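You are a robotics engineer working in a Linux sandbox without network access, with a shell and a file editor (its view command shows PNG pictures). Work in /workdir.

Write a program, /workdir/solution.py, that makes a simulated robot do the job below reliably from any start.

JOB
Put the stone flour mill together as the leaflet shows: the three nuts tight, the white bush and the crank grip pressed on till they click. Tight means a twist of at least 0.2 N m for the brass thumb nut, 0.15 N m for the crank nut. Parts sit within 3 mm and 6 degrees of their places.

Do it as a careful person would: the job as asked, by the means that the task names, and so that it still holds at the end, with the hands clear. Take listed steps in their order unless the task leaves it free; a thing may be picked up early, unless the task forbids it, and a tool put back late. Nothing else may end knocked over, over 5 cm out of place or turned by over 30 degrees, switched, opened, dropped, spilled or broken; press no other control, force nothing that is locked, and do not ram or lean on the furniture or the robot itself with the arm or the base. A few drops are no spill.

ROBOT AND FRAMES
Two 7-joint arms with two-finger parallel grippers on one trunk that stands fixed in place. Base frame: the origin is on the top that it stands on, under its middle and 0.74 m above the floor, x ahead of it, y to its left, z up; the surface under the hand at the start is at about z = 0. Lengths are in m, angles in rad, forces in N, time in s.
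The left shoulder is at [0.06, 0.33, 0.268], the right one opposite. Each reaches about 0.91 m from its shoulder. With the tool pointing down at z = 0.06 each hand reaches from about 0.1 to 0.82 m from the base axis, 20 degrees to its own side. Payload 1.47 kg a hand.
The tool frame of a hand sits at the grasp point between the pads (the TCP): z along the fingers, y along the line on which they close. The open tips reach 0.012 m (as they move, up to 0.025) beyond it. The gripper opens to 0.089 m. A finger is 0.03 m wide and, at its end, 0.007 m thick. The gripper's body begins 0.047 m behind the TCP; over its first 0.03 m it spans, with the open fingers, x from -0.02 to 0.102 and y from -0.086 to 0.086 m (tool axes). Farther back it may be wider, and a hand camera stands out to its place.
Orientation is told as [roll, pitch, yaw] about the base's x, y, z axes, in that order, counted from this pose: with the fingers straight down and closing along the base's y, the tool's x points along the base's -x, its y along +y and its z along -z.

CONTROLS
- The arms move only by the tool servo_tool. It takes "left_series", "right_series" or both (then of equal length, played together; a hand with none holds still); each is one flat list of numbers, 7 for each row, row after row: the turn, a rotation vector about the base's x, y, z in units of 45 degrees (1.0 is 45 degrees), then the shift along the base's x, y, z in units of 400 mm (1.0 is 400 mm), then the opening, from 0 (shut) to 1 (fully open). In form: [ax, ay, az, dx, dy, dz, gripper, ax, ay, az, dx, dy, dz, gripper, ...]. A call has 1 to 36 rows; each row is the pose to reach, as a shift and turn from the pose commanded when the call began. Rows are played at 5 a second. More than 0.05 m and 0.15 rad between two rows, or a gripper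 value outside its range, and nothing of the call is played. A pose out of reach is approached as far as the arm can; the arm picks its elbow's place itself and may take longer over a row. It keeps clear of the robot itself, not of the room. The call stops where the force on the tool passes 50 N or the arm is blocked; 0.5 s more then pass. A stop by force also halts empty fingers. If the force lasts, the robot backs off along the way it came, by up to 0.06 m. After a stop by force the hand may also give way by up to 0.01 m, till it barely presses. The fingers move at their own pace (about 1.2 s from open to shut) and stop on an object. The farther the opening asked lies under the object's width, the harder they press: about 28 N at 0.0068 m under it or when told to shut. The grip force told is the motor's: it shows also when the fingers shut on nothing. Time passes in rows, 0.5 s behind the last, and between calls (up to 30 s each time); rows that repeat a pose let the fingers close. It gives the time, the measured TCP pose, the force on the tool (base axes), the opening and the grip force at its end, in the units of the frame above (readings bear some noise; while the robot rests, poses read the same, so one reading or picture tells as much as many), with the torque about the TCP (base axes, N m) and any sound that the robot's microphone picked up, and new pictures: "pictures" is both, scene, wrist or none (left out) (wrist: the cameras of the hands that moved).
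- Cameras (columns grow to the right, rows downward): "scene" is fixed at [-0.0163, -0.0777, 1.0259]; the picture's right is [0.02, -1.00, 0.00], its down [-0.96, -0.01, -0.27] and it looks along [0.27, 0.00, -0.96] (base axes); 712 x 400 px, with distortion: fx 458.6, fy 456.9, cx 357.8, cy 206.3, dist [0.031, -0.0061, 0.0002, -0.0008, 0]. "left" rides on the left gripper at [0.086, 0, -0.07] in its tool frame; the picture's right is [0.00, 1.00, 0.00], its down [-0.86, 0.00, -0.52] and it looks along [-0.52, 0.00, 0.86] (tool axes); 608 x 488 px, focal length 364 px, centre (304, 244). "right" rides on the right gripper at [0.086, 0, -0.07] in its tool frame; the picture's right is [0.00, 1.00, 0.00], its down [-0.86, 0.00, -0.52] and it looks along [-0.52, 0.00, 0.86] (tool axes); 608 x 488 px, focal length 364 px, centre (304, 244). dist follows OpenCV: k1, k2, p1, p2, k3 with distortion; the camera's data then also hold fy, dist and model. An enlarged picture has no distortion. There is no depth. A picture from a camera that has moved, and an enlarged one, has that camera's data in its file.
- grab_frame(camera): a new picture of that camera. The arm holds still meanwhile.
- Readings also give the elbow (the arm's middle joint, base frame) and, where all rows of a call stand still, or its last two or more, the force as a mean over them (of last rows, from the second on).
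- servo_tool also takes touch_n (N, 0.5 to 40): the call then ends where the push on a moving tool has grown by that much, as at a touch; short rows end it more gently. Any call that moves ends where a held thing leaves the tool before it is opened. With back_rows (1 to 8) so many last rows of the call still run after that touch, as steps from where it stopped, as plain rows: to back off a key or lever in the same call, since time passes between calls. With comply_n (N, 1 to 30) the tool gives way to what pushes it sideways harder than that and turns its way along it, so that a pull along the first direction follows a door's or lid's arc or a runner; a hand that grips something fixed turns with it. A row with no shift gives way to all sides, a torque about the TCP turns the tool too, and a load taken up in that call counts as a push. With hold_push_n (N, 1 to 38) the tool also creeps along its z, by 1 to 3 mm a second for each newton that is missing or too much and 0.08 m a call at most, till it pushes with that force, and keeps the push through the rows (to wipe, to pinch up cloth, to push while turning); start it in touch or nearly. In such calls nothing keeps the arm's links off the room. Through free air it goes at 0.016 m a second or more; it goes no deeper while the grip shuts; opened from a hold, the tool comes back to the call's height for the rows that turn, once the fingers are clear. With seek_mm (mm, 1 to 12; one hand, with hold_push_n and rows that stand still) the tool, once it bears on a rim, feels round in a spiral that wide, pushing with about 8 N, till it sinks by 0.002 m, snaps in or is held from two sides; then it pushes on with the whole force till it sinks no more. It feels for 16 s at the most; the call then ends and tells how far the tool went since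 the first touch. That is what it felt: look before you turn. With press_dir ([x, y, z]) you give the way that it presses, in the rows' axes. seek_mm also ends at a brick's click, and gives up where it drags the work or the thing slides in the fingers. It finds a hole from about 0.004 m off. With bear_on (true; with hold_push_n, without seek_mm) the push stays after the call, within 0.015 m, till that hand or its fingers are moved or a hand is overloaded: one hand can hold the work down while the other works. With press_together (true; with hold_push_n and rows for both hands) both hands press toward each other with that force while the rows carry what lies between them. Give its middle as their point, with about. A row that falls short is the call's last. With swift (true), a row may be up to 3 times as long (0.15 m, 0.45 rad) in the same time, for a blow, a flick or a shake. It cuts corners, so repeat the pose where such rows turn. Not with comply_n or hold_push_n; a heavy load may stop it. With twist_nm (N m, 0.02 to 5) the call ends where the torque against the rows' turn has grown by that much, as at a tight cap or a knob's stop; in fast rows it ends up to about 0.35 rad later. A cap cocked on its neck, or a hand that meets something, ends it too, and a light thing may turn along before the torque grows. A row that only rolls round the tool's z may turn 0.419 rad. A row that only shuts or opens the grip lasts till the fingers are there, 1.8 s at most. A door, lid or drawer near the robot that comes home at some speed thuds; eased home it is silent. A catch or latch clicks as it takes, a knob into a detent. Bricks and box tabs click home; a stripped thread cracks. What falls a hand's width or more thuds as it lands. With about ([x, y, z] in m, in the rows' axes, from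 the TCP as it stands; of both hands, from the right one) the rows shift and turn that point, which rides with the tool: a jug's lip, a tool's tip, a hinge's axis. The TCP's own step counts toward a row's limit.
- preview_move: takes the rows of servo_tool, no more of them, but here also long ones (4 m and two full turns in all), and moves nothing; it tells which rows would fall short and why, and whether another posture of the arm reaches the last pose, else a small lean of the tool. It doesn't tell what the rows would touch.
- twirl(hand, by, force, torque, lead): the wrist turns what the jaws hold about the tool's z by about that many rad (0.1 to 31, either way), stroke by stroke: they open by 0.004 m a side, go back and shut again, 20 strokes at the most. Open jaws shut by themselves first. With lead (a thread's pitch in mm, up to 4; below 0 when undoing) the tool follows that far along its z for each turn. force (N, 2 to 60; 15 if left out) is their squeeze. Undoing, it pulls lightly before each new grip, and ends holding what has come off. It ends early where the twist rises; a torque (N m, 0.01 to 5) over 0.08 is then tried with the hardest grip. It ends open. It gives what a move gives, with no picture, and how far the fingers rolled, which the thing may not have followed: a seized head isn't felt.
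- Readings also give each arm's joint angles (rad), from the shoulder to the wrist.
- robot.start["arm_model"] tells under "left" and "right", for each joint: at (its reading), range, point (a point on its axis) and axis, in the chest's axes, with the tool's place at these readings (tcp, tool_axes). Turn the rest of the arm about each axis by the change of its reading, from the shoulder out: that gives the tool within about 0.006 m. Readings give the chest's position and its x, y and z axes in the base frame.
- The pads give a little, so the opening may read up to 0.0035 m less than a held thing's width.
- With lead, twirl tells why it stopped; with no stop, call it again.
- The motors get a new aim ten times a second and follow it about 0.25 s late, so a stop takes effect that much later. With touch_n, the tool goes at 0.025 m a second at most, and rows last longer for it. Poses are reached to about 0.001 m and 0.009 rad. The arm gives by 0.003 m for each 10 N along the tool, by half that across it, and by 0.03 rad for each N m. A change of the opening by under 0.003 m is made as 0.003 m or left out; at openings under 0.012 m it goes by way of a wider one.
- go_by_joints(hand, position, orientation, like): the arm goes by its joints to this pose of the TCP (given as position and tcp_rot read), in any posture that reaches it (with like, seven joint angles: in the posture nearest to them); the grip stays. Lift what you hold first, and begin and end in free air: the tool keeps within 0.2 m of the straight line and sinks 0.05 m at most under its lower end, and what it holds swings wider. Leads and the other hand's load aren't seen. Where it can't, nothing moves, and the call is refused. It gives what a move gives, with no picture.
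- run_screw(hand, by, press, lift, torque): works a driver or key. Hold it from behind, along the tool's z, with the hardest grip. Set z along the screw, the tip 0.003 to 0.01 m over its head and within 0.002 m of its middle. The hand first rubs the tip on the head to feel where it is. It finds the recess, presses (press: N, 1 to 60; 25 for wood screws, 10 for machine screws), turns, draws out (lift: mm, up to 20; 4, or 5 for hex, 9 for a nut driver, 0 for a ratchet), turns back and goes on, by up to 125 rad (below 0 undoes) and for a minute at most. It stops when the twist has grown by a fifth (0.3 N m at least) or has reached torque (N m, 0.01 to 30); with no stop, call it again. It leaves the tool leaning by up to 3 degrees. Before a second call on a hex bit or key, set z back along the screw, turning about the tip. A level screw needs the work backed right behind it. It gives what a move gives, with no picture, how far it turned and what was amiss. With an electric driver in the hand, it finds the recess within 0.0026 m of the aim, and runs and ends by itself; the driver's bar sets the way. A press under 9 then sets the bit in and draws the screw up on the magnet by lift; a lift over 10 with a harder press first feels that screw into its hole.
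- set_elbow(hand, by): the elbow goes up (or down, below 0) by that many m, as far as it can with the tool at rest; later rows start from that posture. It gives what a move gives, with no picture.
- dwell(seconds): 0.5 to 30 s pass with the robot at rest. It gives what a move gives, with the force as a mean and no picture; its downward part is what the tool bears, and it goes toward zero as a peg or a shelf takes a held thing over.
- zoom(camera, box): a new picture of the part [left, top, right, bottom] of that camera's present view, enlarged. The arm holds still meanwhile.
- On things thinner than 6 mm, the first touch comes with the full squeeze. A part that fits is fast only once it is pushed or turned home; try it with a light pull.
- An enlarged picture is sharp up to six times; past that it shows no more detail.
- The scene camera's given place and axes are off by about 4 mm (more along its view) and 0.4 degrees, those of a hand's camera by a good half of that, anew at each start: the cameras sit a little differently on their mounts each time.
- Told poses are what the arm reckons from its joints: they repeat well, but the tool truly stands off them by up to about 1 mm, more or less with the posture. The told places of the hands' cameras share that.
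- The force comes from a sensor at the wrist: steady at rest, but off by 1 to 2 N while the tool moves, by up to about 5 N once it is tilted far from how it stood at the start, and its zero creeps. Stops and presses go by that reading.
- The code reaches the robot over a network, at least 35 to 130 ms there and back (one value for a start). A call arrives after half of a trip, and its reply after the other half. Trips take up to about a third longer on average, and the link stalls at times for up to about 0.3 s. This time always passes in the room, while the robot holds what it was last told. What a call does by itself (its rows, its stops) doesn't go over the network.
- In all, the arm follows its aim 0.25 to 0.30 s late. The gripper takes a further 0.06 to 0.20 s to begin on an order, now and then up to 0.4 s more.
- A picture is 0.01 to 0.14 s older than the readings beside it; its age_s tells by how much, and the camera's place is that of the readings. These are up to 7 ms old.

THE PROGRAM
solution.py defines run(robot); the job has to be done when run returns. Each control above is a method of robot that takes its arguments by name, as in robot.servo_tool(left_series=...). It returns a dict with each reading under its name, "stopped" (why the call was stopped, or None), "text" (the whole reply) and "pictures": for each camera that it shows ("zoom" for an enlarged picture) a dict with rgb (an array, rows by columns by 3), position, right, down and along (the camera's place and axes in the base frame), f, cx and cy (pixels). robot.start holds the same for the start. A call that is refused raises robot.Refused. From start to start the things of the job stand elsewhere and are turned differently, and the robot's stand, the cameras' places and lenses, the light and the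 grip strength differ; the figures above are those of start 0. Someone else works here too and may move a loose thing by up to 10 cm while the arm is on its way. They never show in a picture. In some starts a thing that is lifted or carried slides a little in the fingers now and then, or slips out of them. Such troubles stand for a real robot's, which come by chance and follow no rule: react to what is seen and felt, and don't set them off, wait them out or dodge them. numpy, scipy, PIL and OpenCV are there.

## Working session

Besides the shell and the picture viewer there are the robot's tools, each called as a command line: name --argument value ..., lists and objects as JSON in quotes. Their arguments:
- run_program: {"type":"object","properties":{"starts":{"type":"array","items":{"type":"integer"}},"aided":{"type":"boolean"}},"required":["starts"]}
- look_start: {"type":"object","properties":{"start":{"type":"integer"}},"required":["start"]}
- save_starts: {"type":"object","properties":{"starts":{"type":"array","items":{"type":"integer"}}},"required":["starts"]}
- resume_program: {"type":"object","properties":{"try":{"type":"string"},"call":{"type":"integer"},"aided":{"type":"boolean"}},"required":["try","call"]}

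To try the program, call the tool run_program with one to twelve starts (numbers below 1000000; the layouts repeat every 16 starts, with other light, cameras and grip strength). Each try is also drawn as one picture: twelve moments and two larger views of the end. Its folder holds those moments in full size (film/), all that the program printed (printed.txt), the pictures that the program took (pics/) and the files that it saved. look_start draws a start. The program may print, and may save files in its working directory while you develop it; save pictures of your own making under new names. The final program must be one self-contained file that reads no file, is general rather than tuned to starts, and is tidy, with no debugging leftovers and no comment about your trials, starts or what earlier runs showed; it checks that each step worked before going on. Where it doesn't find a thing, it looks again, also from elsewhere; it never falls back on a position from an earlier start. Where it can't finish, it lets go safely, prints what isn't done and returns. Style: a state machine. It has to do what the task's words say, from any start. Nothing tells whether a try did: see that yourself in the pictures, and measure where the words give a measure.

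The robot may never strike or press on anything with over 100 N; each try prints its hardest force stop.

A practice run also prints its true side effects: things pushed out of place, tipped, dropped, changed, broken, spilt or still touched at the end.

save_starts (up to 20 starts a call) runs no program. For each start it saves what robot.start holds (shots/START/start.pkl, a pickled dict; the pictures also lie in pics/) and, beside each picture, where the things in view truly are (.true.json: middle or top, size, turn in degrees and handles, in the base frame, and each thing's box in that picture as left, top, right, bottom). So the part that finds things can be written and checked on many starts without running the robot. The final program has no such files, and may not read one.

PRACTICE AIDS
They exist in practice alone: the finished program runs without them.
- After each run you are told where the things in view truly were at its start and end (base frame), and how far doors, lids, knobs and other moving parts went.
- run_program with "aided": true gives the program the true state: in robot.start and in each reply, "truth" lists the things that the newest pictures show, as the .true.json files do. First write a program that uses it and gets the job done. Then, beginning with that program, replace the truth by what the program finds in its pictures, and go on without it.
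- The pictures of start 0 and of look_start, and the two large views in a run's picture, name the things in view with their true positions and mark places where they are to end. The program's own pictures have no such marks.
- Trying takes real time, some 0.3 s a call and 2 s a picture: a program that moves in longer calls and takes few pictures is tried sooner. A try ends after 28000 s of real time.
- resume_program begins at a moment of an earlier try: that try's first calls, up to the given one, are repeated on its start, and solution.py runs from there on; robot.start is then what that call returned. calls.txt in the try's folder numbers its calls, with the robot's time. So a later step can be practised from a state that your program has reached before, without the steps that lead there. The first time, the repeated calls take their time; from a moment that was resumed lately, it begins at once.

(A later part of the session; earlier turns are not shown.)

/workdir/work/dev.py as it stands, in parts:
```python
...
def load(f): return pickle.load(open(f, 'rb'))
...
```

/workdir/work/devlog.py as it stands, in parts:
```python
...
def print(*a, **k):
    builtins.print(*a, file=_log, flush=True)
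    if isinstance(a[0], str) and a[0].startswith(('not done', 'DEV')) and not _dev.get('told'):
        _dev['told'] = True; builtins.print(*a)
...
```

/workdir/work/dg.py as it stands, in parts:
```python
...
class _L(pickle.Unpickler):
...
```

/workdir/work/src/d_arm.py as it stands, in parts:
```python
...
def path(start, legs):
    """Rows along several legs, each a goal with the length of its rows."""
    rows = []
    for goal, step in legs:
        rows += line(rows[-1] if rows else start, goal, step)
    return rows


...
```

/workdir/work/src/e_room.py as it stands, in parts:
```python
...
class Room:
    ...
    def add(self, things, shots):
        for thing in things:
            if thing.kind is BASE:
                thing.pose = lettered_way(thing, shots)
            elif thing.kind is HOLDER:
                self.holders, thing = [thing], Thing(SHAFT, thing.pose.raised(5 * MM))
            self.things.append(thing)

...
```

View /workdir/work/m.png

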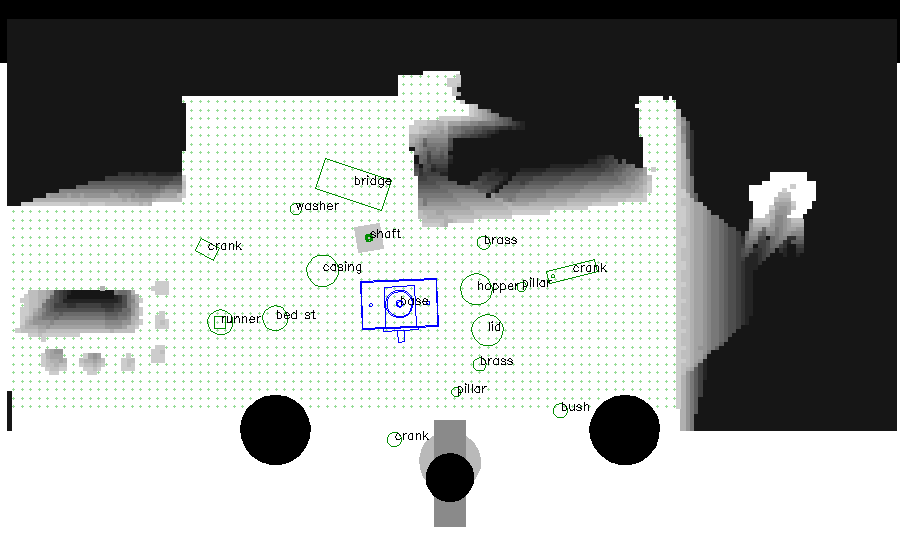

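```bash
cd /workdir/work; cat > t71.py <<'E'
from dg import *
from dg import _L
import re
rows = collections.defaultdict(list)
for d in sorted(glob.glob('/workdir/runs/0[3-4]*_start*')):
    s = int(d.split('start')[-1])
    fs = sorted(glob.glob(d + '/states/*.pkl'), key=lambda f: float(os.path.basename(f).split('_')[0]))
    seen = set()
    for f in fs:
        try: job, calls, n = _L(open(f, 'rb')).load()
        except Exception as e: break
        if job.surveys in seen: continue
        seen.add(job.surveys)
        F = job.room.floor
        ys = np.round(F[:,1], 3)
        far = np.array([F[ys == y, 0].max() for y in np.unique(ys)])
        vals, cnt = np.unique(far.round(3), return_counts=True)
        top = [(int(v*1000), int(c)) for v, c in zip(vals[::-1][:4], cnt[::-1][:4])]
        rows[s % 16].append((s, top))
for l in sorted(rows):
    print('layout', l)
    c = collections.Counter(t[0][0] for s, t in rows[l]); print('   max', dict(c))
    m = c.most_common(1)[0][0]
    print('   typical', next(t for s, t in rows[l] if t[0][0] == m))
    for s, t in rows[l]:
        if abs(t[0][0] - m) > 17: print('   odd', s, t)
E
python3 t71.py
```

```text
layout 0
   max {728: 7, 744: 16}
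   typical [(744, 8), (728, 24), (536, 37), (520, 16)]
layout 1
   max {744: 18, 728: 9}
   typical [(744, 2), (728, 30), (552, 2), (536, 8)]
layout 2
   max {744: 14, 728: 2}
   typical [(744, 2), (728, 29), (600, 1), (552, 6)]
layout 3
   max {744: 16}
   typical [(744, 1), (728, 33), (600, 1), (552, 2)]
layout 4
   max {728: 6, 744: 15}
   typical [(744, 1), (728, 33), (712, 1), (536, 7)]
layout 5
   max {680: 16}
   typical [(680, 34), (664, 1), (488, 13), (472, 37)]
layout 6
   max {744: 9, 728: 1}
   typical [(744, 12), (728, 27), (712, 1), (680, 1)]
layout 7
   max {728: 13, 744: 7}
   typical [(728, 34), (632, 1), (552, 2), (536, 28)]
layout 8
   max {744: 10, 728: 11}
   typical [(728, 31), (712, 1), (616, 1), (536, 20)]
layout 9
   max {744: 10, 728: 7}
   typical [(744, 19), (728, 13), (648, 1), (568, 2)]
layout 10
   max {744: 19, 728: 2}
   typical [(744, 11), (728, 23), (536, 10), (520, 38)]
layout 11
   max {728: 6, 744: 5}
   typical [(728, 29), (712, 2), (536, 28), (520, 23)]
layout 12
   max {744: 16, 728: 7}
   typical [(744, 1), (728, 30), (696, 1), (552, 2)]
layout 13
   max {680: 20, 696: 10, 728: 1, 744: 1}
   typical [(680, 35), (664, 4), (488, 2), (472, 28)]
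   odd 45 [(728, 6), (696, 1), (680, 26), (664, 5)]
   odd 125 [(744, 1), (728, 6), (680, 31), (664, 1)]
layout 14
   max {728: 13, 744: 18}
   typical [(744, 6), (728, 25), (648, 1), (568, 1)]
layout 15
   max {744: 14, 728: 7}
   typical [(744, 1), (728, 30), (696, 1), (536, 46)]
```

```bash
cd /workdir/work; sed -n 330,680p src/h_job.py
```

```text
        if hold is PUSHER:
            return State.SHOVE
        self.sought = thing
        arm.shut_on(hold.width)
        self.sought = None
        if thing.kind is BASE:
            return State.DRAG
        view = arm.close_view(thing.corners, 8 * MM)
        fit = self.measure(thing, thing.pose, view, 2 * MM)
        arm.load, arm.in_hand = thing, arm.tool.inverse @ (fit.pose if fit.seen else thing.pose)
        self.first_sight = self.measure_load(arm, view, arm.in_hand)
        if not arm.move(arm.aim.raised(0.035), 0.012):
            raise Trouble("it did not come along")
        arm.retreat = None
        return State.ALIGN if errand.step else State.SET_DOWN

    def set_down(self):
        errand = self.errand
        arm, thing, goal = errand.arm, errand.thing, errand.goal
        self.travel(arm, goal.raised(0.03) @ arm.in_hand.inverse)
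        legs = [(goal.raised(0.01), 5 * MM)] * self.mind_load(arm) + [(goal.raised(-0.006), 1.2 * MM)]
        arm.play(path(arm.aim, [(pose @ arm.in_hand.inverse, step) for pose, step in legs]), touch_n=5)
        thing.pose = goal
        self.let_go(arm, thing, errand.hold.opening)
        thing.pose, thing.stray = settled(thing.kind, goal), self.setbacks[self.step] > 0
        if self.sight(arm, thing, 6 * MM + apart(thing.pose.p, goal.p) / 3) or self.worn_out:
            return State.CHOOSE
        self.sought = thing
        return State.SEARCH

    def shove(self):
        errand, arm, before = self.errand, self.errand.arm, self.errand.arm.tool.p
        arm.move(errand.goal @ errand.grasp, 4 * MM, touch_n=30 if errand.thing.kind is BASE else 6)
        shift = arm.tool.p - before
        arm.move(arm.aim.shifted(6 * MM * unit(errand.thing.pose.p - errand.goal.p)))
        return self.after_sliding(shift * (1, 1, 0))

    def drag(self):
        arm, before = self.errand.arm, self.errand.arm.tool.p
        arm.haul(self.errand.goal.p - self.room.base.pose.p)
        return self.after_sliding((arm.tool.p - before) * (1, 1, 0))

    def after_sliding(self, shift):
        """Notes that the errand's part has been slid over the table. The mill is looked at anew."""
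        arm, thing = self.errand.arm, self.errand.thing
        self.let_go(arm, thing, self.errand.hold.opening)
        if thing.kind is not BASE:
            thing.pose, thing.stray = thing.pose.shifted(shift), True
            return State.CHOOSE
        self.room.move_mill(thing.pose.shifted(shift))
        if self.sight(arm, thing, 8 * MM, (0.0, -0.33, 0.33)):
            return State.CHOOSE
        self.sought = thing
        return State.SEARCH

    def align(self):
        room, step, arm = self.room, self.step, self.errand.arm
        goal = self.goal(step.over)
        above = goal.raised(self.over_mill - goal.p[2]) @ arm.in_hand.inverse
        self.travel(arm, self.lookout(arm, above, room.fitted(step.over)))
        if not self.mind_load(arm) or (arm.in_hand @ self.errand.grasp).lean > 0.25:
            raise Trouble("it sits askew in the fingers")
        if not self.sight_mates(arm):
            self.sought = room.base
            return State.SEARCH
        if step.peg:
            self.sight_peg(arm, step.peg, room.fitted(step.over))
        return State.SLIDE if step.kind is DRAWER else State.INSERT

    def sight_mates(self, arm):
        """Looks at the base and at what the step's part goes on, and tells whether the base was there."""
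        if not self.sight(arm, self.room.base, 8 * MM):
            return False
        for mate in dict.fromkeys((self.step.onto, self.step.over)):
            if mate not in (BASE, RUNNER) and self.step.peg is not TIP:
                self.sight(arm, self.room.fitted(mate), 4 * MM)
        return True

    @property
    def over_mill(self):
        """The height at which the held part passes over all of the mill."""
        return max(thing.top for thing in self.room.mill) + 0.012

    def insert(self):
        step, arm = self.step, self.errand.arm
        start, end = self.goal(step.over), self.goal(step.onto)
        rest, past, tries = end.p[2], -0.5 * MM if step.kind is GRIP else 4 * MM, self.jams[step]
        nudge = 0.3 * MM * min(tries, 3) * about_z(2.4 * tries)[:, 0] * step.delicate

        def tool(pose, height):
            return pose.raised(height - pose.p[2]).shifted(nudge) @ arm.in_hand.inverse

        def short():
            return (arm.load.pose.p[2] - rest) * arm.laden

        def go_on():
            """Gives way to what pushes from the side and goes on down, for as long as that gets further."""
            before = math.inf
            while SEATED < short() < before - MM:
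                before, eased = short(), arm.aim.shifted(GIVE * (arm.force - free) * (1, 1, 0))
                arm.play([eased.raised(MM)] + line(eased, eased.raised(-before - past), 1.5 * MM), touch_n=step.push)

        free, self.clicks_before = arm.force, self.clicks
        legs = [(tool(start, self.over_mill), 0.02), (tool(start, step.entry + 3 * MM), 5 * MM)]
        if step.entry > rest + 0.01:
            legs += [(tool(start, step.entry - 4 * MM), MM), (tool(end, rest + 5 * MM), 3 * MM)]
        arm.play(path(arm.aim, [*legs, (tool(end, rest - past), MM)]), touch_n=step.push)
        held = arm.in_hand
        if short() > SEATED:
            go_on()
            if short() > SEATED and not step.delicate:
                arm.play([arm.aim] * 3, hold_push_n=9, seek_mm=3)
                go_on()
            if arm.laden:
                self.mind_load(arm)
        reached = arm.load.pose
        down = short() <= SEATED or reached.p[2] < step.entry - CAUGHT.get(step.fasten, math.inf)
        if not arm.laden or (down and apart(reached.p, end.p) < 3 * MM and reached.lean < 0.15):
            return State.CHECK
        self.jams[step] += 1
        self.note_setback(f"it stuck {np.linalg.norm(reached.p - end.p) / MM:.0f} mm from its seat")
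        arm.move(arm.aim.raised(self.over_mill - reached.p[2]), 0.01)
        return State.ALIGN if self.jams[step] % 3 and arm.in_hand is held else State.RECOVER

    def slide(self):
        arm, drawer, end = self.errand.arm, self.errand.thing, self.goal(BASE)
        start = drawn_out(end, DRAWER_RUN + 0.008).raised(0.008)
        self.travel(arm, start @ arm.in_hand.inverse)
        self.mind_load(arm)
        marks = ((DRAWER_RUN, 5 * MM), (DRAWER_RUN - 0.016, MM), (0.0, 3 * MM))
        legs = [(drawn_out(end, out).raised(0.6 * MM) @ arm.in_hand.inverse, step) for out, step in marks]
        arm.play(path(arm.aim, legs), touch_n=self.step.push)
        short = (end.p - drawer.pose.p) @ end.R[:, 1]
        if short > 3 * MM:
            self.note_setback(f"it stuck {short / MM:.0f} mm before its place")
            arm.move(arm.aim.shifted((start.p - drawer.pose.p) * (1, 1, 0)), 0.01)
            return State.ALIGN if self.setbacks[self.step] % 3 else State.RECOVER
        drawer.pose, drawer.step = sagging(end), self.step
        self.let_go(arm, drawer, self.errand.hold.opening)
        return State.CHOOSE

    def shut(self):
        step, drawer = self.step, self.room.done(self.step)
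        ease, arm, grasp = self.planner.at_knob(drawer)
        if ease <= 0:
            raise Trouble("no hand gets at its knob")
        self.take_over(arm)
        arm.set_opening(DRAWER_KNOB.opening)
        self.travel(arm, hover_over(drawer.pose @ grasp, drawer))
        if not self.sight(arm, drawer, 6 * MM):
            raise Trouble("it is not where it was")
        self.descend(arm, drawer.pose @ grasp, DRAWER_KNOB.opening)
        arm.shut_on(DRAWER_KNOB.width)
        home = drawn_out(self.room.seat(step), -step.proud)
        marks = (((home.p - drawer.pose.p) @ home.R[:, 1], MM), (4 * MM, 3 * MM), (-4 * MM, MM))
        legs = [(drawn_out(home, out).raised(0.7 * MM) @ grasp, length) for out, length in marks]
        arm.play(path(arm.aim, legs), touch_n=step.push)
        drawer.pose = drawn_out(home, max((home.p - (arm.tool @ grasp.inverse).p) @ home.R[:, 1], 0))
        self.let_go(arm, drawer, DRAWER_KNOB.opening)
        felt = drawer.pose
        if not self.sight(arm, self.room.base, 4 * MM):
            raise Trouble("the base is not where it was")
        self.sight(arm, drawer, 4 * MM)
        gaps_left = [apart(pose.p, self.room.base.pose(step.at)) for pose in (felt, drawer.pose)]
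        if min(gaps_left) > 1.5 * MM or max(gaps_left) > 5 * MM:
            raise Trouble(f"it stands {max(gaps_left) / MM:.0f} mm off its place")
        drawer.fast = True
        print("drawer: shut")
        return State.CHOOSE

    def check(self):
        step, arm, thing = self.step, self.errand.arm, self.errand.thing

        def sits():
            seat = self.room.seat(step).p
            return apart(thing.pose.p, seat) < 3 * MM and (step.fasten or thing.pose.p[2] < seat[2] + 2.5 * MM)

        thing.pose, slipped = self.goal(step.onto), not arm.laden
        self.let_go(arm, thing, self.errand.hold.opening)
        if slipped or not (self.sight(arm, thing, 5 * MM) and sits()):
            arm.move(arm.aim.raised(max(self.over_mill + 0.03 - arm.aim.p[2], 0.0)))
            self.sight_mates(arm)
            thing.pose, self.sought = self.goal(step.onto), thing
            self.sight_twice(arm, thing)
            if thing.pose.p[2] < step.at[2] - 2.5 * MM:
                return State.SEARCH
            self.sought = None
        if sits():
            thing.step = step
            print(f"{step.kind.name}: in place")
        else:
            self.note_setback("it does not sit in its place")
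        return State.CHOOSE

    def come_over(self, arm, thing, tool):
        """Takes a hand over a round part on the mill, and returns its working pose as set right by close looks."""
        before = thing.pose.p
        self.travel(arm, hover_over(tool, thing))
        if not self.sight(arm, self.room.base, 8 * MM):
            raise Trouble("the mill is not where it was")
        self.sight_twice(arm, thing)
        return tool.shifted(thing.pose.p - before)

    def look_at_crank(self):
        """Takes a hand over the crank's nut and looks at the mill; returns that arm and its pose at the nut."""
        room, hold = self.room, CRANK_NUT.holds[0]
        nut, own = room.fitted(CRANK_NUT), [thing for thing in room.mill if thing.kind in (CRANK, GRIP, CRANK_NUT)]
        _, arm, tool = self.planner.over(nut.pose(hold.spot), hold, own)
        self.take_over(arm)
        self.travel(arm, hover_over(tool, max(own, key=lambda thing: thing.top)))
        if not (self.sight(arm, room.base, 8 * MM) and self.sight_crank(arm, room.fitted(CRANK))):
            arm.wind_to(math.pi / 2 * (-1) ** round(self.setbacks[self.step]))
            if not (self.sight(arm, room.base, 8 * MM) and self.sight_crank(arm, room.fitted(CRANK))):
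                raise Trouble("the crank can't be made out")
        return arm, grasp_pose(nut.pose(hold.spot), hold, tool.yaw)

    def clamp_crank(self, width, nut):
        """Closes a level hand over and under the crank's end; returns that arm and the other hand's pose."""
        self.look_at_crank()
        crank = self.room.fitted(CRANK)
        own = [thing for thing in self.room.mill if thing.kind in (CRANK, GRIP, CRANK_NUT)]
        ease, arm, tool, partner = self.planner.clamp(crank.pose, width, *own, nut=nut)
        if ease <= 0:
            raise Trouble("no hand gets at the crank")
        self.take_over(arm)
        arm.set_opening(width + CLAMP_SLACK)
        self.travel(arm, tool.advanced(-STAND_OFF))
        arm.retreat = arm.aim
        if not arm.move(tool, 5 * MM, touch_n=8):
            raise Trouble("something is in the fingers' way")
        arm.shut_on(width)
        return arm, partner

    @staticmethod
    def run_down(arm, nut):
        """Spins a nut down in long strokes, slowly on its last turn, till it resists."""
        fall = THREAD * STROKE / TURN
        for _ in range(12):
            nut.pose, arm.opening = nut.pose.raised(-fall), nut.kind.holds[0].width + 8 * MM
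            arm.wind_to(-STROKE / 2)
            arm.opening = 0.0
            arm.play([arm.aim, arm.aim.raised(-fall)])
            if not arm.roll(STROKE, 0.4 if nut.pose.p[2] > nut.step.at[2] + THREAD else 0.18, twist_nm=0.12):
                break
        arm.opening = nut.kind.holds[0].width + 8 * MM
        arm.wind_to(0.0)

    def tighten(self):
        step, nut, holder = self.step, self.room.done(self.step), None
        hold = nut.kind.holds[0]
        if nut.kind is CRANK_NUT:
            holder, tool = self.clamp_crank(CRANK.height, True)
            arm = self.room.other(holder)
            tool = grasp_pose(nut.pose(hold.spot), hold, tool.yaw)
        else:
            _, arm, tool = self.planner.over(nut.pose(hold.spot), hold, (nut,))
            self.take_over(arm)
        tool = self.come_over(arm, nut, tool)
        self.descend(arm, Pose(tool.p, arm.aim.R), hold.opening)
        self.run_down(arm, nut)
        tight = any(arm.twirl(2, step.twist + 0.1) for _ in range(4))
        nut.pose = nut.pose.raised(step.at[2] - nut.pose.p[2])
        self.let_go(arm, nut, hold.opening)
        if holder:
            holder.back_off()
        self.sight_twice(arm, nut)
        if not tight or nut.pose.p[2] > step.at[2] + step.proud / 2:
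            raise Trouble("it did not come down tight")
        nut.fast = True
        print(f"{nut.kind.name}: tight")
        return State.CHOOSE

    def press(self):
        bush, astride = self.room.done(self.step), Hold(18, 0)
        _, arm, tool = self.planner.over(bush.pose((0, 0, BUSH.height)), astride, self.room.mill)
        self.take_over(arm)
        tool = Pose(self.come_over(arm, bush, tool).p, arm.aim.R)
        self.descend(arm, tool.raised(5 * MM), astride.width)
        arm.move(tool.raised(-4 * MM), MM, touch_n=2)
        arm.lean(30)
        arm.back_off()
        bush.fast = self.clicks > self.clicks_before
        if not bush.fast:
            raise Trouble("it did not click")
        bush.pose = bush.pose.raised(self.step.at[2] - bush.pose.p[2])
        print("bush: clicked home")
        return State.CHOOSE

    def squeeze(self):
        grip = self.room.done(self.step)
        if self.clicks == self.clicks_before:
            self.clamp_crank(CRANK_AND_GRIP, False)[0].back_off()
        grip.fast = self.clicks > self.clicks_before
        if not grip.fast:
            raise Trouble("it did not click")
        grip.pose = grip.pose.raised(self.step.at[2] - grip.pose.p[2])
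        print("crank grip: clicked home")
        return State.CHOOSE

    def finish(self):
        room, (arm, tool) = self.room, self.look_at_crank()
        nut, crank, hold = room.fitted(CRANK_NUT), room.fitted(CRANK), CRANK_NUT.holds[0]
        turn = wrap(crank.pose.yaw - room.base.pose.yaw)
        if abs(turn) < math.radians(1.5):
            self.finished = True
            return State.LEAVE
        tool = self.come_over(arm, nut, tool)
        arm.wind_to(-turn / 2)
        self.descend(arm, Pose(tool.p, arm.aim.R), hold.opening)
        arm.shut_on(hold.width)
        start, past = arm.tool.yaw, math.copysign(0.1, turn) if abs(turn) > 0.2 else 0.0
        angles = [*np.linspace(0, turn + past, 3 + int(abs(turn) / 0.1)), turn]
        arm.play([arm.aim.spun(-angle) for angle in angles], twist_nm=0.1)
        for thing in (crank, room.fitted(GRIP)):
            thing.pose = thing.pose.spun(wrap(arm.tool.yaw - start), nut.pose.p)
        self.let_go(arm, nut, hold.opening)
        self.setbacks[None] += 3
        return State.CHOOSE

    def recover(self):
        reply = self.robot.dwell(seconds=0.5)
        for arm in self.arms:
            arm.note(reply)
            arm.arrived(arm.aim)
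        for arm in sorted(self.arms, key=lambda arm: arm.tool.R[2, 2]):
            if arm.laden:
                pick = Errand(arm.load, arm, self.errand.hold, arm.in_hand.inverse, self.errand.rest, 1.0, 0.0)
                self.errand = self.planner.put_away([pick], self.planner.spaces((arm.load,)))
                if not self.errand:
                    raise Trouble("there is no free spot")
                return State.SET_DOWN
            if arm.load:
                self.sought, arm.load = arm.load, None
            if arm.retreat:
                arm.back_off()
        return State.SEARCH if self.sought and not self.worn_out else State.CHOOSE

    def leave(self):
        for arm in self.arms:
            self.park(arm)
        for step in LEAFLET:
            thing = self.room.done(step)
            if not thing:
                print(f"not done: the {step.kind.name} is not fitted")
            elif step.fasten and not thing.fast:
                print(f"not done: the {step.kind.name} is not made fast")
        return None
```

```bash
cd /workdir/work; ./lg 040_start118 560 680 200
```

```text
 PUSHING THE MILL [-0.01 0.06 -0. ] yaw 10.0
 errand base left from [ 569.65 -107.47 59.65] to [559.25 -48.37 -0. ] ease 1.00 w 0.0 lean 0.80 q7 1.9 2.0
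 fit 211 base d [ 0.81 -0.02 -0. ] yaw -0. share 0.67 n 234
 fit 212 base d [ 0.81 -0.02 -0. ] yaw -0. share 0.67 n 234
GRASP [call 601 t 1127 real 3517]
SHOVE [call 602 t 1134 real 3526]
 !! short left [ -7.6 -15.44 3.47] [ 0.57 -0.15 0.03] angle 0.03 [ 1.04 0.89 -0.16 1.49 -1.07 0.65 1.96]
 !! short left [ 7.68 15.4 -3.5 ] [ 0.56 -0.17 0.17] angle 0.03 [ 1.01 0.64 -0.11 1.51 -0.94 0.83 1.71]
 fit 213 base d [ 5.76 0.71 -0. ] yaw -7.9 share 0.32 n 309
 fit 214 base d [ 6.51 -2.63 0. ] yaw 3.8 share 0.32 n 406
 fit 215 base d [ 3.5 -5.76 0. ] yaw -8. share 0.35 n 330
 fit 216 base d [-0.49 -0.15 -0. ] yaw -3.5 share 0.31 n 249
 base [555.26 -69.05 -0. ] 20.9
 errand crank grip left from [269.87 -20.66 11.83] to [376. -40. 0.] ease 0.44 w 24.6 lean 0.60 q7 -0.7 2.6
 fit 217 crank grip d [ 0.64 -1.19 -0. ] yaw -0.7 share 0.31 n 362
 fit 218 crank grip d [ 0.4 -0.61 0. ] yaw 0.9 share 0.75 n 424
 errand crank grip left from [270.27 -21.28 11.83] to [392. -72. 0.] ease 0.55 w 24.6 lean 0.60 q7 0.3 2.5
 fit 219 crank grip d [ 1.72 0.14 -0. ] yaw 0.2 share 0.74 n 362
 fit 220 crank grip d [ 0.41 0.52 -0. ] yaw -0.1 share 0.27 n 424
GRASP [call 610 t 1150 real 3613]
 fit 221 crank grip d [ 1.65 -0.26 -0. ] yaw -0.9 share 0.76 n 258
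 fit 222 crank grip d [-0.64 -0.09 1.28] yaw share 0.87 n 243
 width 24.8 F [ 0.1 0.2 -0.5] grip 28.4 off [ 1.1 -0.76 0.68]
SET_DOWN [call 614 t 1158 real 3623]
 fit 223 crank grip d [0.08 0.03 0.12] yaw share 0.95 n 235
 fit 224 crank grip d [1.38 0.08 0. ] yaw 0. share 0.86 n 267
 errand crank grip left from [393.38 -71.92 18.75] to SEAT ease 1.15 w 24.6 lean 0.00 q7 0.1 0.2
 fit 225 crank grip d [-0.1 -0.78 0. ] yaw -0. share 0.68 n 366
GRASP [call 625 t 1175 real 3654]
 fit 226 crank grip d [ 0.96 -0.03 -0. ] yaw -0. share 0.69 n 360
 fit 227 crank grip d [-0.37 -0. 0.47] yaw share 0.73 n 359
 width 24.3 F [ 0.9 -0.2 -0.4] grip 28.2 off [ 0.49 -0.31 -0.5 ]
ALIGN [call 629 t 1181 real 3664]
 fit 228 crank grip d [-0.03 -0. -0.02] yaw share 0.76 n 355
 fit 229 base d [ 2.82 -1.79 -0. ] yaw -8.3 share 0.20 n 132
 fit 230 base d [ 1.26 -1.36 -0. ] yaw -3.1 share 0.14 n 129
SEARCH [call 634 t 1186 real 3678]
crank grip: the base is not where it was
SURVEY [call 634 t 1186 real 3678]
 cpu 3.0
ALIGN [call 669 t 1237 real 3803]
 fit 231 crank grip d [-0.41 -0.03 0.05] yaw share 0.27 n 355
 fit 232 crank grip d [-1.4 -0.01 -1.04] yaw share 0.53 n 356
 fit 233 base d [ 0.08 -2.51 -0. ] yaw -8.3 share 0.23 n 130
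 fit 234 base d [-0.26 -1.15 0. ] yaw -3.2 share 0.17 n 131
SEARCH [call 674 t 1247 real 3825]
crank grip: the base is not where it was
SURVEY [call 674 t 1247 real 3825]
 cpu 3.3
```

```bash
cd /workdir/work; ./lg 040_start118 680 1000 160 | grep -v "^ cpu" | head -70; grep -n "thing base" ../runs/040_start118/log.txt; grep -l "base is not where\|mill is not where" ../runs/0[23]*/log.txt ../runs/040*/log.txt; cat inject2.py
```

```text
ALIGN [call 712 t 1305 real 3966]
 fit 235 crank grip d [-0.62 0.12 0.4 ] yaw share 0.20 n 354
 fit 236 crank grip d [-1.11 0.12 -3.51] yaw share 0.60 n 356
 fit 237 base d [ 1.33 -2.19 -0. ] yaw -8.3 share 0.20 n 132
 fit 238 base d [-0.91 -1.5 -0. ] yaw -3.8 share 0.14 n 139
SEARCH [call 715 t 1310 real 3980]
crank grip: the base is not where it was
SURVEY [call 715 t 1310 real 3980]
ALIGN [call 749 t 1361 real 4103]
 fit 239 crank grip d [-0.23 0.03 0.02] yaw share 0.35 n 356
 fit 240 crank grip d [-0.38 -0.05 -2.74] yaw share 0.69 n 354
 fit 241 base d [-2.26 -3.51 -0. ] yaw -8.5 share 0.24 n 144
 fit 242 base d [ 0.45 -0.98 -0. ] yaw -3. share 0.11 n 142
SEARCH [call 754 t 1369 real 4121]
crank grip: the base is not where it was
SURVEY [call 754 t 1369 real 4121]
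ALIGN [call 792 t 1426 real 4241]
 fit 243 crank grip d [ 0.2 0.01 -0.72] yaw share 0.69 n 354
 fit 244 base d [ 3.49 -2.07 0. ] yaw -8.4 share 0.22 n 140
 fit 245 base d [ 0.84 -0.9 0. ] yaw -3. share 0.11 n 141
SEARCH [call 795 t 1430 real 4249]
crank grip: the base is not where it was
SURVEY [call 795 t 1430 real 4249]
ALIGN [call 829 t 1478 real 4347]
 fit 246 crank grip d [-0.51 -0.01 -0.26] yaw share 0.61 n 354
 fit 247 base d [ 3.99 -1.88 -0. ] yaw -8.1 share 0.19 n 139
 fit 248 base d [ 1.27 -0.9 0. ] yaw -3.1 share 0.11 n 142
SEARCH [call 834 t 1488 real 4364]
crank grip: the base is not where it was
SURVEY [call 834 t 1488 real 4364]
ALIGN [call 872 t 1547 real 4478]
 fit 249 crank grip d [-0.69 0.03 0.14] yaw share 0.35 n 354
 fit 250 crank grip d [-2.44 0.13 -1.35] yaw share 0.77 n 357
 fit 251 base d [ 0.35 -3.62 -0. ] yaw -7.8 share 0.22 n 139
 fit 252 base d [ 0.44 -1.08 -0. ] yaw -3.2 share 0.16 n 142
SEARCH [call 875 t 1552 real 4488]
crank grip: the base is not where it was
SURVEY [call 875 t 1552 real 4488]
ALIGN [call 909 t 1601 real 4583]
 fit 253 crank grip d [-0.43 -0. -0.09] yaw share 0.33 n 356
 fit 254 crank grip d [-0.19 -0.05 -3.29] yaw -0. share 0.77 n 355
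 fit 255 base d [ 1.03 -3.18 -0. ] yaw -7.7 share 0.21 n 151
 fit 256 base d [ 0.36 -0.04 -0. ] yaw -3.1 share 0.11 n 154
SEARCH [call 914 t 1611 real 4600]
crank grip: the base is not where it was
SURVEY [call 914 t 1611 real 4600]
 !! call 918 go_by_joints {'heard': 'thud', 'stopped (left hand)': 'the held thing left the tool; the commanded pose is now the measured one'}
crank grip: could not look over the table and find the parts: the left hand did not get there
RECOVER [call 918 t 1619 real 4613]
 !! call 919 dwell {'heard': 'thud, thud'}
SEARCH [call 919 t 1620 real 4615]
crank grip: the crank grip is not where it was
SURVEY [call 919 t 1620 real 4615]
 errand base right from [555.26 -69.06 59.65] to [ 569.53 -106.42 -0. ] ease 1.00 w 0.0 lean 0.60 q7 -0.8 -0.8
 !! short right [-1.79 7.99 12.1 ] [0.54 0. 0.17] angle 0.02 [ 0.8 0.62 0.04 1.35 -0.55 1.48 -0.96]
crank grip: could not look at a part from close by: the right hand did not get there
RECOVER [call 961 t 1704 real 4747]
LEAVE [call 962 t 1706 real 4754]
 !! short right [ 2.6 -8.1 -11.5] [0.53 0.01 0.32] angle 0.01 [ 0.82 0.6 0.04 1.05 -0.56 1.77 -1.12]
crank grip: could not take the hands away and report: the right hand did not get there
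22:    thing base         [ 580.58 -130.4    59.65] yaw 9 lean 0.00
112:    thing base         [ 569.51 -107.86   59.65] yaw 10 lean 0.00
647:    thing base         [555.26 -69.06  59.65] yaw 21 lean 0.00
658:    thing base         [555.26 -69.06  59.65] yaw 21 lean 0.00
669:    thing base         [555.26 -69.06  59.65] yaw 21 lean 0.00
680:    thing base         [555.26 -69.06  59.65] yaw 21 lean 0.00
690:    thing base         [555.26 -69.06  59.65] yaw 21 lean 0.00
700:    thing base         [555.26 -69.06  59.65] yaw 21 lean 0.00
711:    thing base         [555.26 -69.06  59.65] yaw 21 lean 0.00
729:    thing base         [555.26 -69.06  59.65] yaw 21 lean 0.00
../runs/032_start68/log.txt
../runs/032_start69/log.txt
../runs/032_start70/log.txt
../runs/040_start118/log.txt
# ---- development harness: one push of the mill made on purpose
_errand_for = Planner.errand_for
def _pushing_errand_for(self, step):
    seed = int(os.getcwd().split('start')[-1]); room = self.room
    if seed % 2 == 0 and LEAFLET.index(step) >= (3, 8, 12, 15, 16, 18)[seed // 2 % 6] and not self.__dict__.get('pushed'):
        self.pushed = True; base = room.base; rng = np.random.default_rng(seed)
        outline = np.vstack([part.outline for part in room.mill if part.kind in (BASE, DRAWER)])
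        ways = [side * axis for axis in base.pose.R.T[:2] for side in (-1, 1)]; rng.shuffle(ways)
        for run, way in itertools.product((0.06, 0.03), ways):
            if min(clearance(outline + k * run * way, room.around(room.mill)) for k in (0.3, 0.6, 1)) > 0.004 and self.workable(base.pose.shifted(run * way), 0.1):
                e = self.push([base, *room.mill], run * way)
                if e: print('    PUSHING THE MILL', run * way, 'yaw %.1f' % math.degrees(base.pose.yaw)); return e
    return _errand_for(self, step)
Planner.errand_for = _pushing_errand_for
```

```bash
cd /workdir/work; cat ls.py; python3 ls.py 040_start118 211,213,215,216,229,233 3 420
```

```text
#!/usr/bin/env python3
"""ls.py RUN first last [cols] -> sheet of fit overlays"""
import sys, glob
from dev import *
run = sorted(glob.glob('/workdir/runs/%s*' % sys.argv[1]))[-1]
files = sorted(glob.glob(run + '/fits/*.jpg'))
sel = []
for a in sys.argv[2].split(','):
    if a[0].isdigit():
        lo, hi = (a.split('-') * 2)[:2]
        sel += [f for f in files if int(lo) <= int(os.path.basename(f)[:3]) <= int(hi)]
    else:
        sel += [f for f in files if a in os.path.basename(f)]
cols = int(sys.argv[3]) if len(sys.argv) > 3 else 4
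w = int(sys.argv[4]) if len(sys.argv) > 4 else 456
sheet([cv2.imread(f) for f in sel], cols, size=(w, w * 488 // 608))
print(len(sel), 'of', len(files))
6 of 256
```

View /workdir/work/m.png

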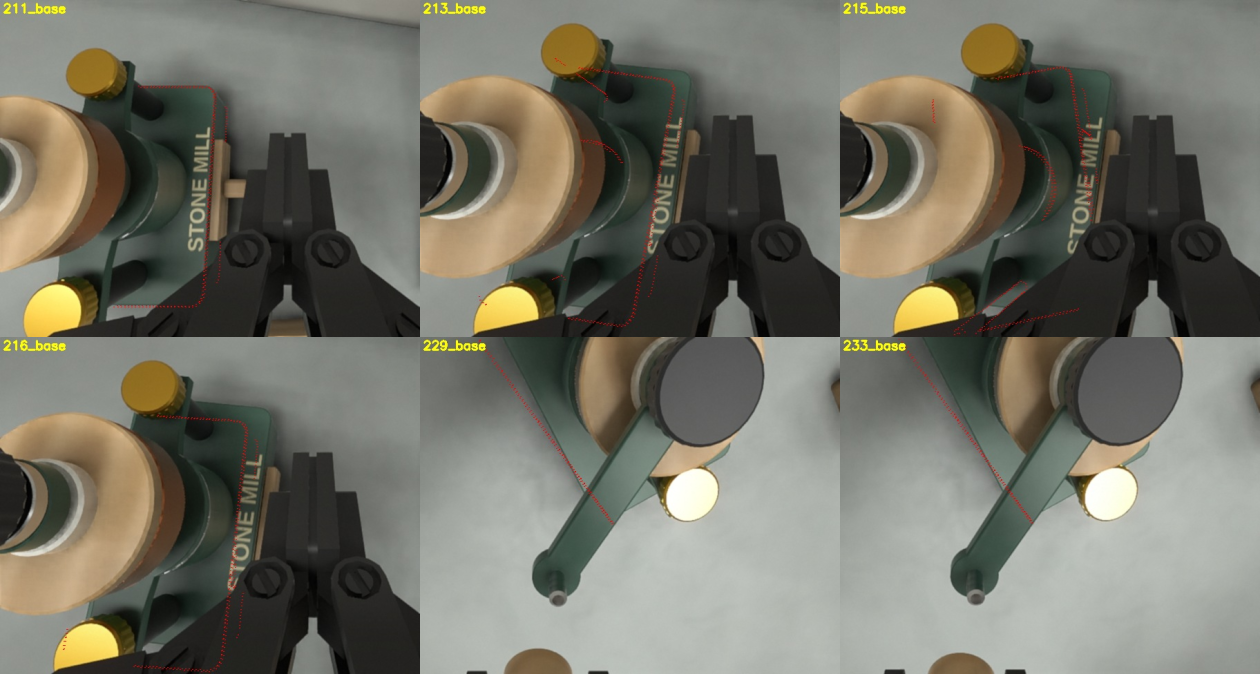

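```bash
cd /workdir/work; ./lg 040_start126 585 1000 170 | grep -v "^ cpu" | head -90; grep -n "thing crank grip" ../runs/040_start126/log.txt; cat rs.py | head -40; cat t31.py | head -60
```

```text
 errand crank grip left from [426.4 190.06 11.83] to [408. 120. 0.] ease 0.22 w 24.6 lean 0.60 q7 0.7 -2.7
 fit 210 crank grip d [0.19 0.29 0. ] yaw 2.9 share 0.64 n 363
 fit 211 crank grip d [-0.13 -1.2 -0. ] yaw -0.2 share 0.33 n 422
GRASP [call 593 t 1171 real 3707]
 fit 212 crank grip d [-0.47 0.29 0. ] yaw 0.1 share 0.75 n 242
 fit 213 crank grip d [ 0.49 0.01 -0.39] yaw share 0.83 n 235
 width 24.7 F [ 0.7 -0.1 -0.7] grip 25.9 off [1.06 0.18 0.62]
SET_DOWN [call 597 t 1178 real 3719]
REFUSED go_by_joints {'hand': array('left', dtype='<U4'), 'position': array([0.42, 0.13, 0.06]), 'orientation': array([-0.01, 0.92, 1.04]), 'like': array([ 0.1 , 0.4 , 0.
 !! call 598 servo_tool {'stopped in row 30 (left hand)': 'the held thing left the tool; the commanded pose is now the measured one'}
crank grip: could not put it on a free spot of the table: the left hand did not get there
RECOVER [call 598 t 1184 real 3733]
SEARCH [call 599 t 1186 real 3735]
crank grip: the crank grip is not where it was
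SURVEY [call 599 t 1186 real 3735]
 errand crank grip right from [393.38 192.42 18.75] to SEAT ease 1.19 w 24.6 lean 0.00 q7 -0.0 0.0
 fit 214 crank grip d [ 0.64 1.14 -0. ] yaw 0. share 0.21 n 364
 fit 215 crank grip d [4.12 0.48 0. ] yaw 50. share 0.31 n 398
SEARCH [call 639 t 1254 real 3886]
crank grip: the crank grip is not where it was
SURVEY [call 639 t 1254 real 3886]
 errand crank grip left from [393.66 192.81 18.75] to SEAT ease 1.14 w 24.6 lean 0.00 q7 0.1 0.1
 fit 216 crank grip d [ 0.01 -0.09 -0. ] yaw 0. share 0.15 n 364
 fit 217 crank grip d [-1.46 3.89 0. ] yaw 8.6 share 0.26 n 397
SEARCH [call 677 t 1314 real 4024]
crank grip: the crank grip is not where it was
SURVEY [call 677 t 1314 real 4024]
 errand crank grip right from [394.98 192.49 18.75] to SEAT ease 1.19 w 24.6 lean 0.00 q7 -0.0 0.0
 fit 218 crank grip d [-1.09 -1.08 0. ] yaw 0. share 0.24 n 363
 fit 219 crank grip d [ 2.09 0.19 -0. ] yaw 49.1 share 0.39 n 398
 fit 220 crank grip d [0.25 0.04 0. ] yaw 3.8 share 0.34 n 396
 errand crank grip left from [397.33 192.72 11.83] to [504. 56. 0.] ease 0.55 w 24.6 lean 0.60 q7 0.5 -2.5
 fit 221 crank grip d [-2.08 -2.92 0. ] yaw -0.5 share 0.33 n 363
 fit 222 crank grip d [-4.09 -3.09 0. ] yaw -7.6 share 0.23 n 422
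SEARCH [call 725 t 1396 real 4188]
crank grip: the crank grip is not where it was
SURVEY [call 725 t 1396 real 4188]
 errand crank grip right from [393.9 192.6 18.75] to SEAT ease 1.19 w 24.6 lean 0.00 q7 -0.0 0.0
 fit 223 crank grip d [-0.48 -0.1 0. ] yaw 0. share 0.23 n 363
 fit 224 crank grip d [1.61 0.04 0. ] yaw 44.4 share 0.30 n 397
SEARCH [call 764 t 1462 real 4312]
crank grip: the crank grip is not where it was
SURVEY [call 764 t 1462 real 4312]
crank grip: not found: crank grip
SURVEY [call 799 t 1517 real 4413]
crank grip: not found: crank grip
LEAVE [call 832 t 1571 real 4514]
not done: the crank grip is not fitted
21:    thing crank grip   [426.4  190.06  11.83] yaw 97 lean 1.52
591:    thing crank grip   [393.38 192.42  18.75] yaw -0 lean 0.00
603:    thing crank grip   [393.66 192.81  18.75] yaw 0 lean 0.00
615:    thing crank grip   [394.98 192.49  18.75] yaw 0 lean 0.00
634:    thing crank grip   [393.9  192.6   18.75] yaw -0 lean 0.00
"""re-survey from saved pictures"""
from dg import *
from dg import _L
import json
def shots_of(run, first, last, job):
    s = int(run.split('start')[1]); st = start(s % 16); shots = []
    for f in sorted(glob.glob('/workdir/runs/%s/pics/*.json' % run), key=lambda f: int(f.split('/')[-1].split('_')[0])):
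        n, side = f.split('/')[-1][:-5].split('_')[:2]
        if side not in SIDES or not first <= int(n) <= last: continue
        c = json.load(open(f)); arm = job.arms[SIDES.index(side)]
        cam = lambda c: Pose(np.array(c['position']), np.column_stack([c['right'], c['down'], c['along']]))
        told = tool_of(st, side).inverse @ cam(st['pictures'][side])
        tool = cam(c) @ told.inverse; U, _, V = np.linalg.svd(tool.R); tool = Pose(tool.p, U @ V)
        c['rgb'] = cv2.imread(f[:-5] + '.png')[:, :, ::-1]
        links = [np.linspace(a.shoulder * (1, 1, 0), a.shoulder, 9) for a in job.arms] + [arm.frames(arm.posture(tool)[0])[1]]
        shots.append(Shot(View(c, tool @ arm.mount, [(fingers(OPEN), tool)]), arm.grey, np.vstack(links)))
    return shots
def explain(thing, shots):
    kind = thing.kind
    near = sorted((shot for shot in shots if shot.sight_of(thing) > 0.4), key=lambda shot: np.linalg.norm(thing.middle - shot.view.pose.p) - shot.sight_of(thing))[:4]
    return [round(kind.unlike(s.colour_of(thing)), 1) for s in near]
def ranking(job, kind, shots, n=6, known=None):
    known = [t for t in job.room.things if t.kind is not kind] if known is None else known
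    out = sorted(proposals(kind, known, True, shots), key=lambda p: -p[0])
    for score, t in out[:n]: print('  %.2f' % score, t.kind.name, (t.middle / MM).round(), 'lean %.0f' % math.degrees(t.pose.lean), explain(t, shots))
    return out
def overlay(things, shots, half=0.07):
    rows = []
    for t in things:
        near = sorted((shot for shot in shots if shot.sight_of(t) > 0.4), key=lambda shot: np.linalg.norm(t.middle - shot.view.pose.p) - shot.sight_of(t))[:4]; row = []
        for s in near:
            v = s.view; u0, v0 = v.project(t.middle); r = half / v.grain(t.middle); k = 150 / r
            M = np.array([[k, 0, 150 - k * u0], [0, k, 150 - k * v0]])
            im = cv2.warpAffine(v.rgb[:, :, ::-1], M, (300, 300), flags=cv2.INTER_CUBIC)
            for p in contour(t.kind.solids, t.pose, v, 3 * MM)[1]: cv2.circle(im, tuple(int(round(x)) for x in M @ (*p, 1)), 1, (0, 0, 255), -1)
            row.append(im)
        rows.append(np.hstack(row + [np.zeros((300, 300, 3), np.uint8)] * (4 - len(row))))
    cv2.imwrite('/workdir/work/m.png', np.vstack(rows))
if __name__ == '__main__':
    show_these = []
from rs import *
from dg import _L
def last_job(run):
    fs = sorted(glob.glob('/workdir/runs/%s/states/*.pkl' % run), key=lambda f: float(os.path.basename(f).split('_')[0]))
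    return _L(open(fs[-1], 'rb')).load()[0]
if __name__ == '__main__':
    tops = []
    for run, a, b, kind in (('036_start9', 473, 505, HOPPER), ('036_start12', 152, 185, HOPPER), ('036_start7', 388, 421, SHAFT), ('036_start14', 514, 547, SHAFT)):
        job = last_job(run); shots = shots_of(run, a, b, job); print(run, len(shots))
        out = ranking(job, kind, shots, 4)
        overlay([t for _, t in out[:2]], shots); tops.append(cv2.imread('m.png'))
    cv2.imwrite('m.png', cv2.resize(np.vstack([np.hstack([t[:300], t[300:]]) for t in tops]), None, fx=0.7, fy=0.7, interpolation=cv2.INTER_AREA))
```

```bash
cd /workdir/work; python3 ls.py 040_start126 210,214,215,216,218,221 3 420; grep -n "GRIP" src/c_parts.py
```

```text
6 of 224
134:GRIP = Kind("crank grip", grip_solids(), WOOD, [Hold(24.6, 20)], leans=(87.2,))
193:    Step(GRIP, (*THROW, 183.5), 201.1, CRANK, peg=PIN, push=2.5, delicate=True, fasten=State.SQUEEZE, proud=2),
```

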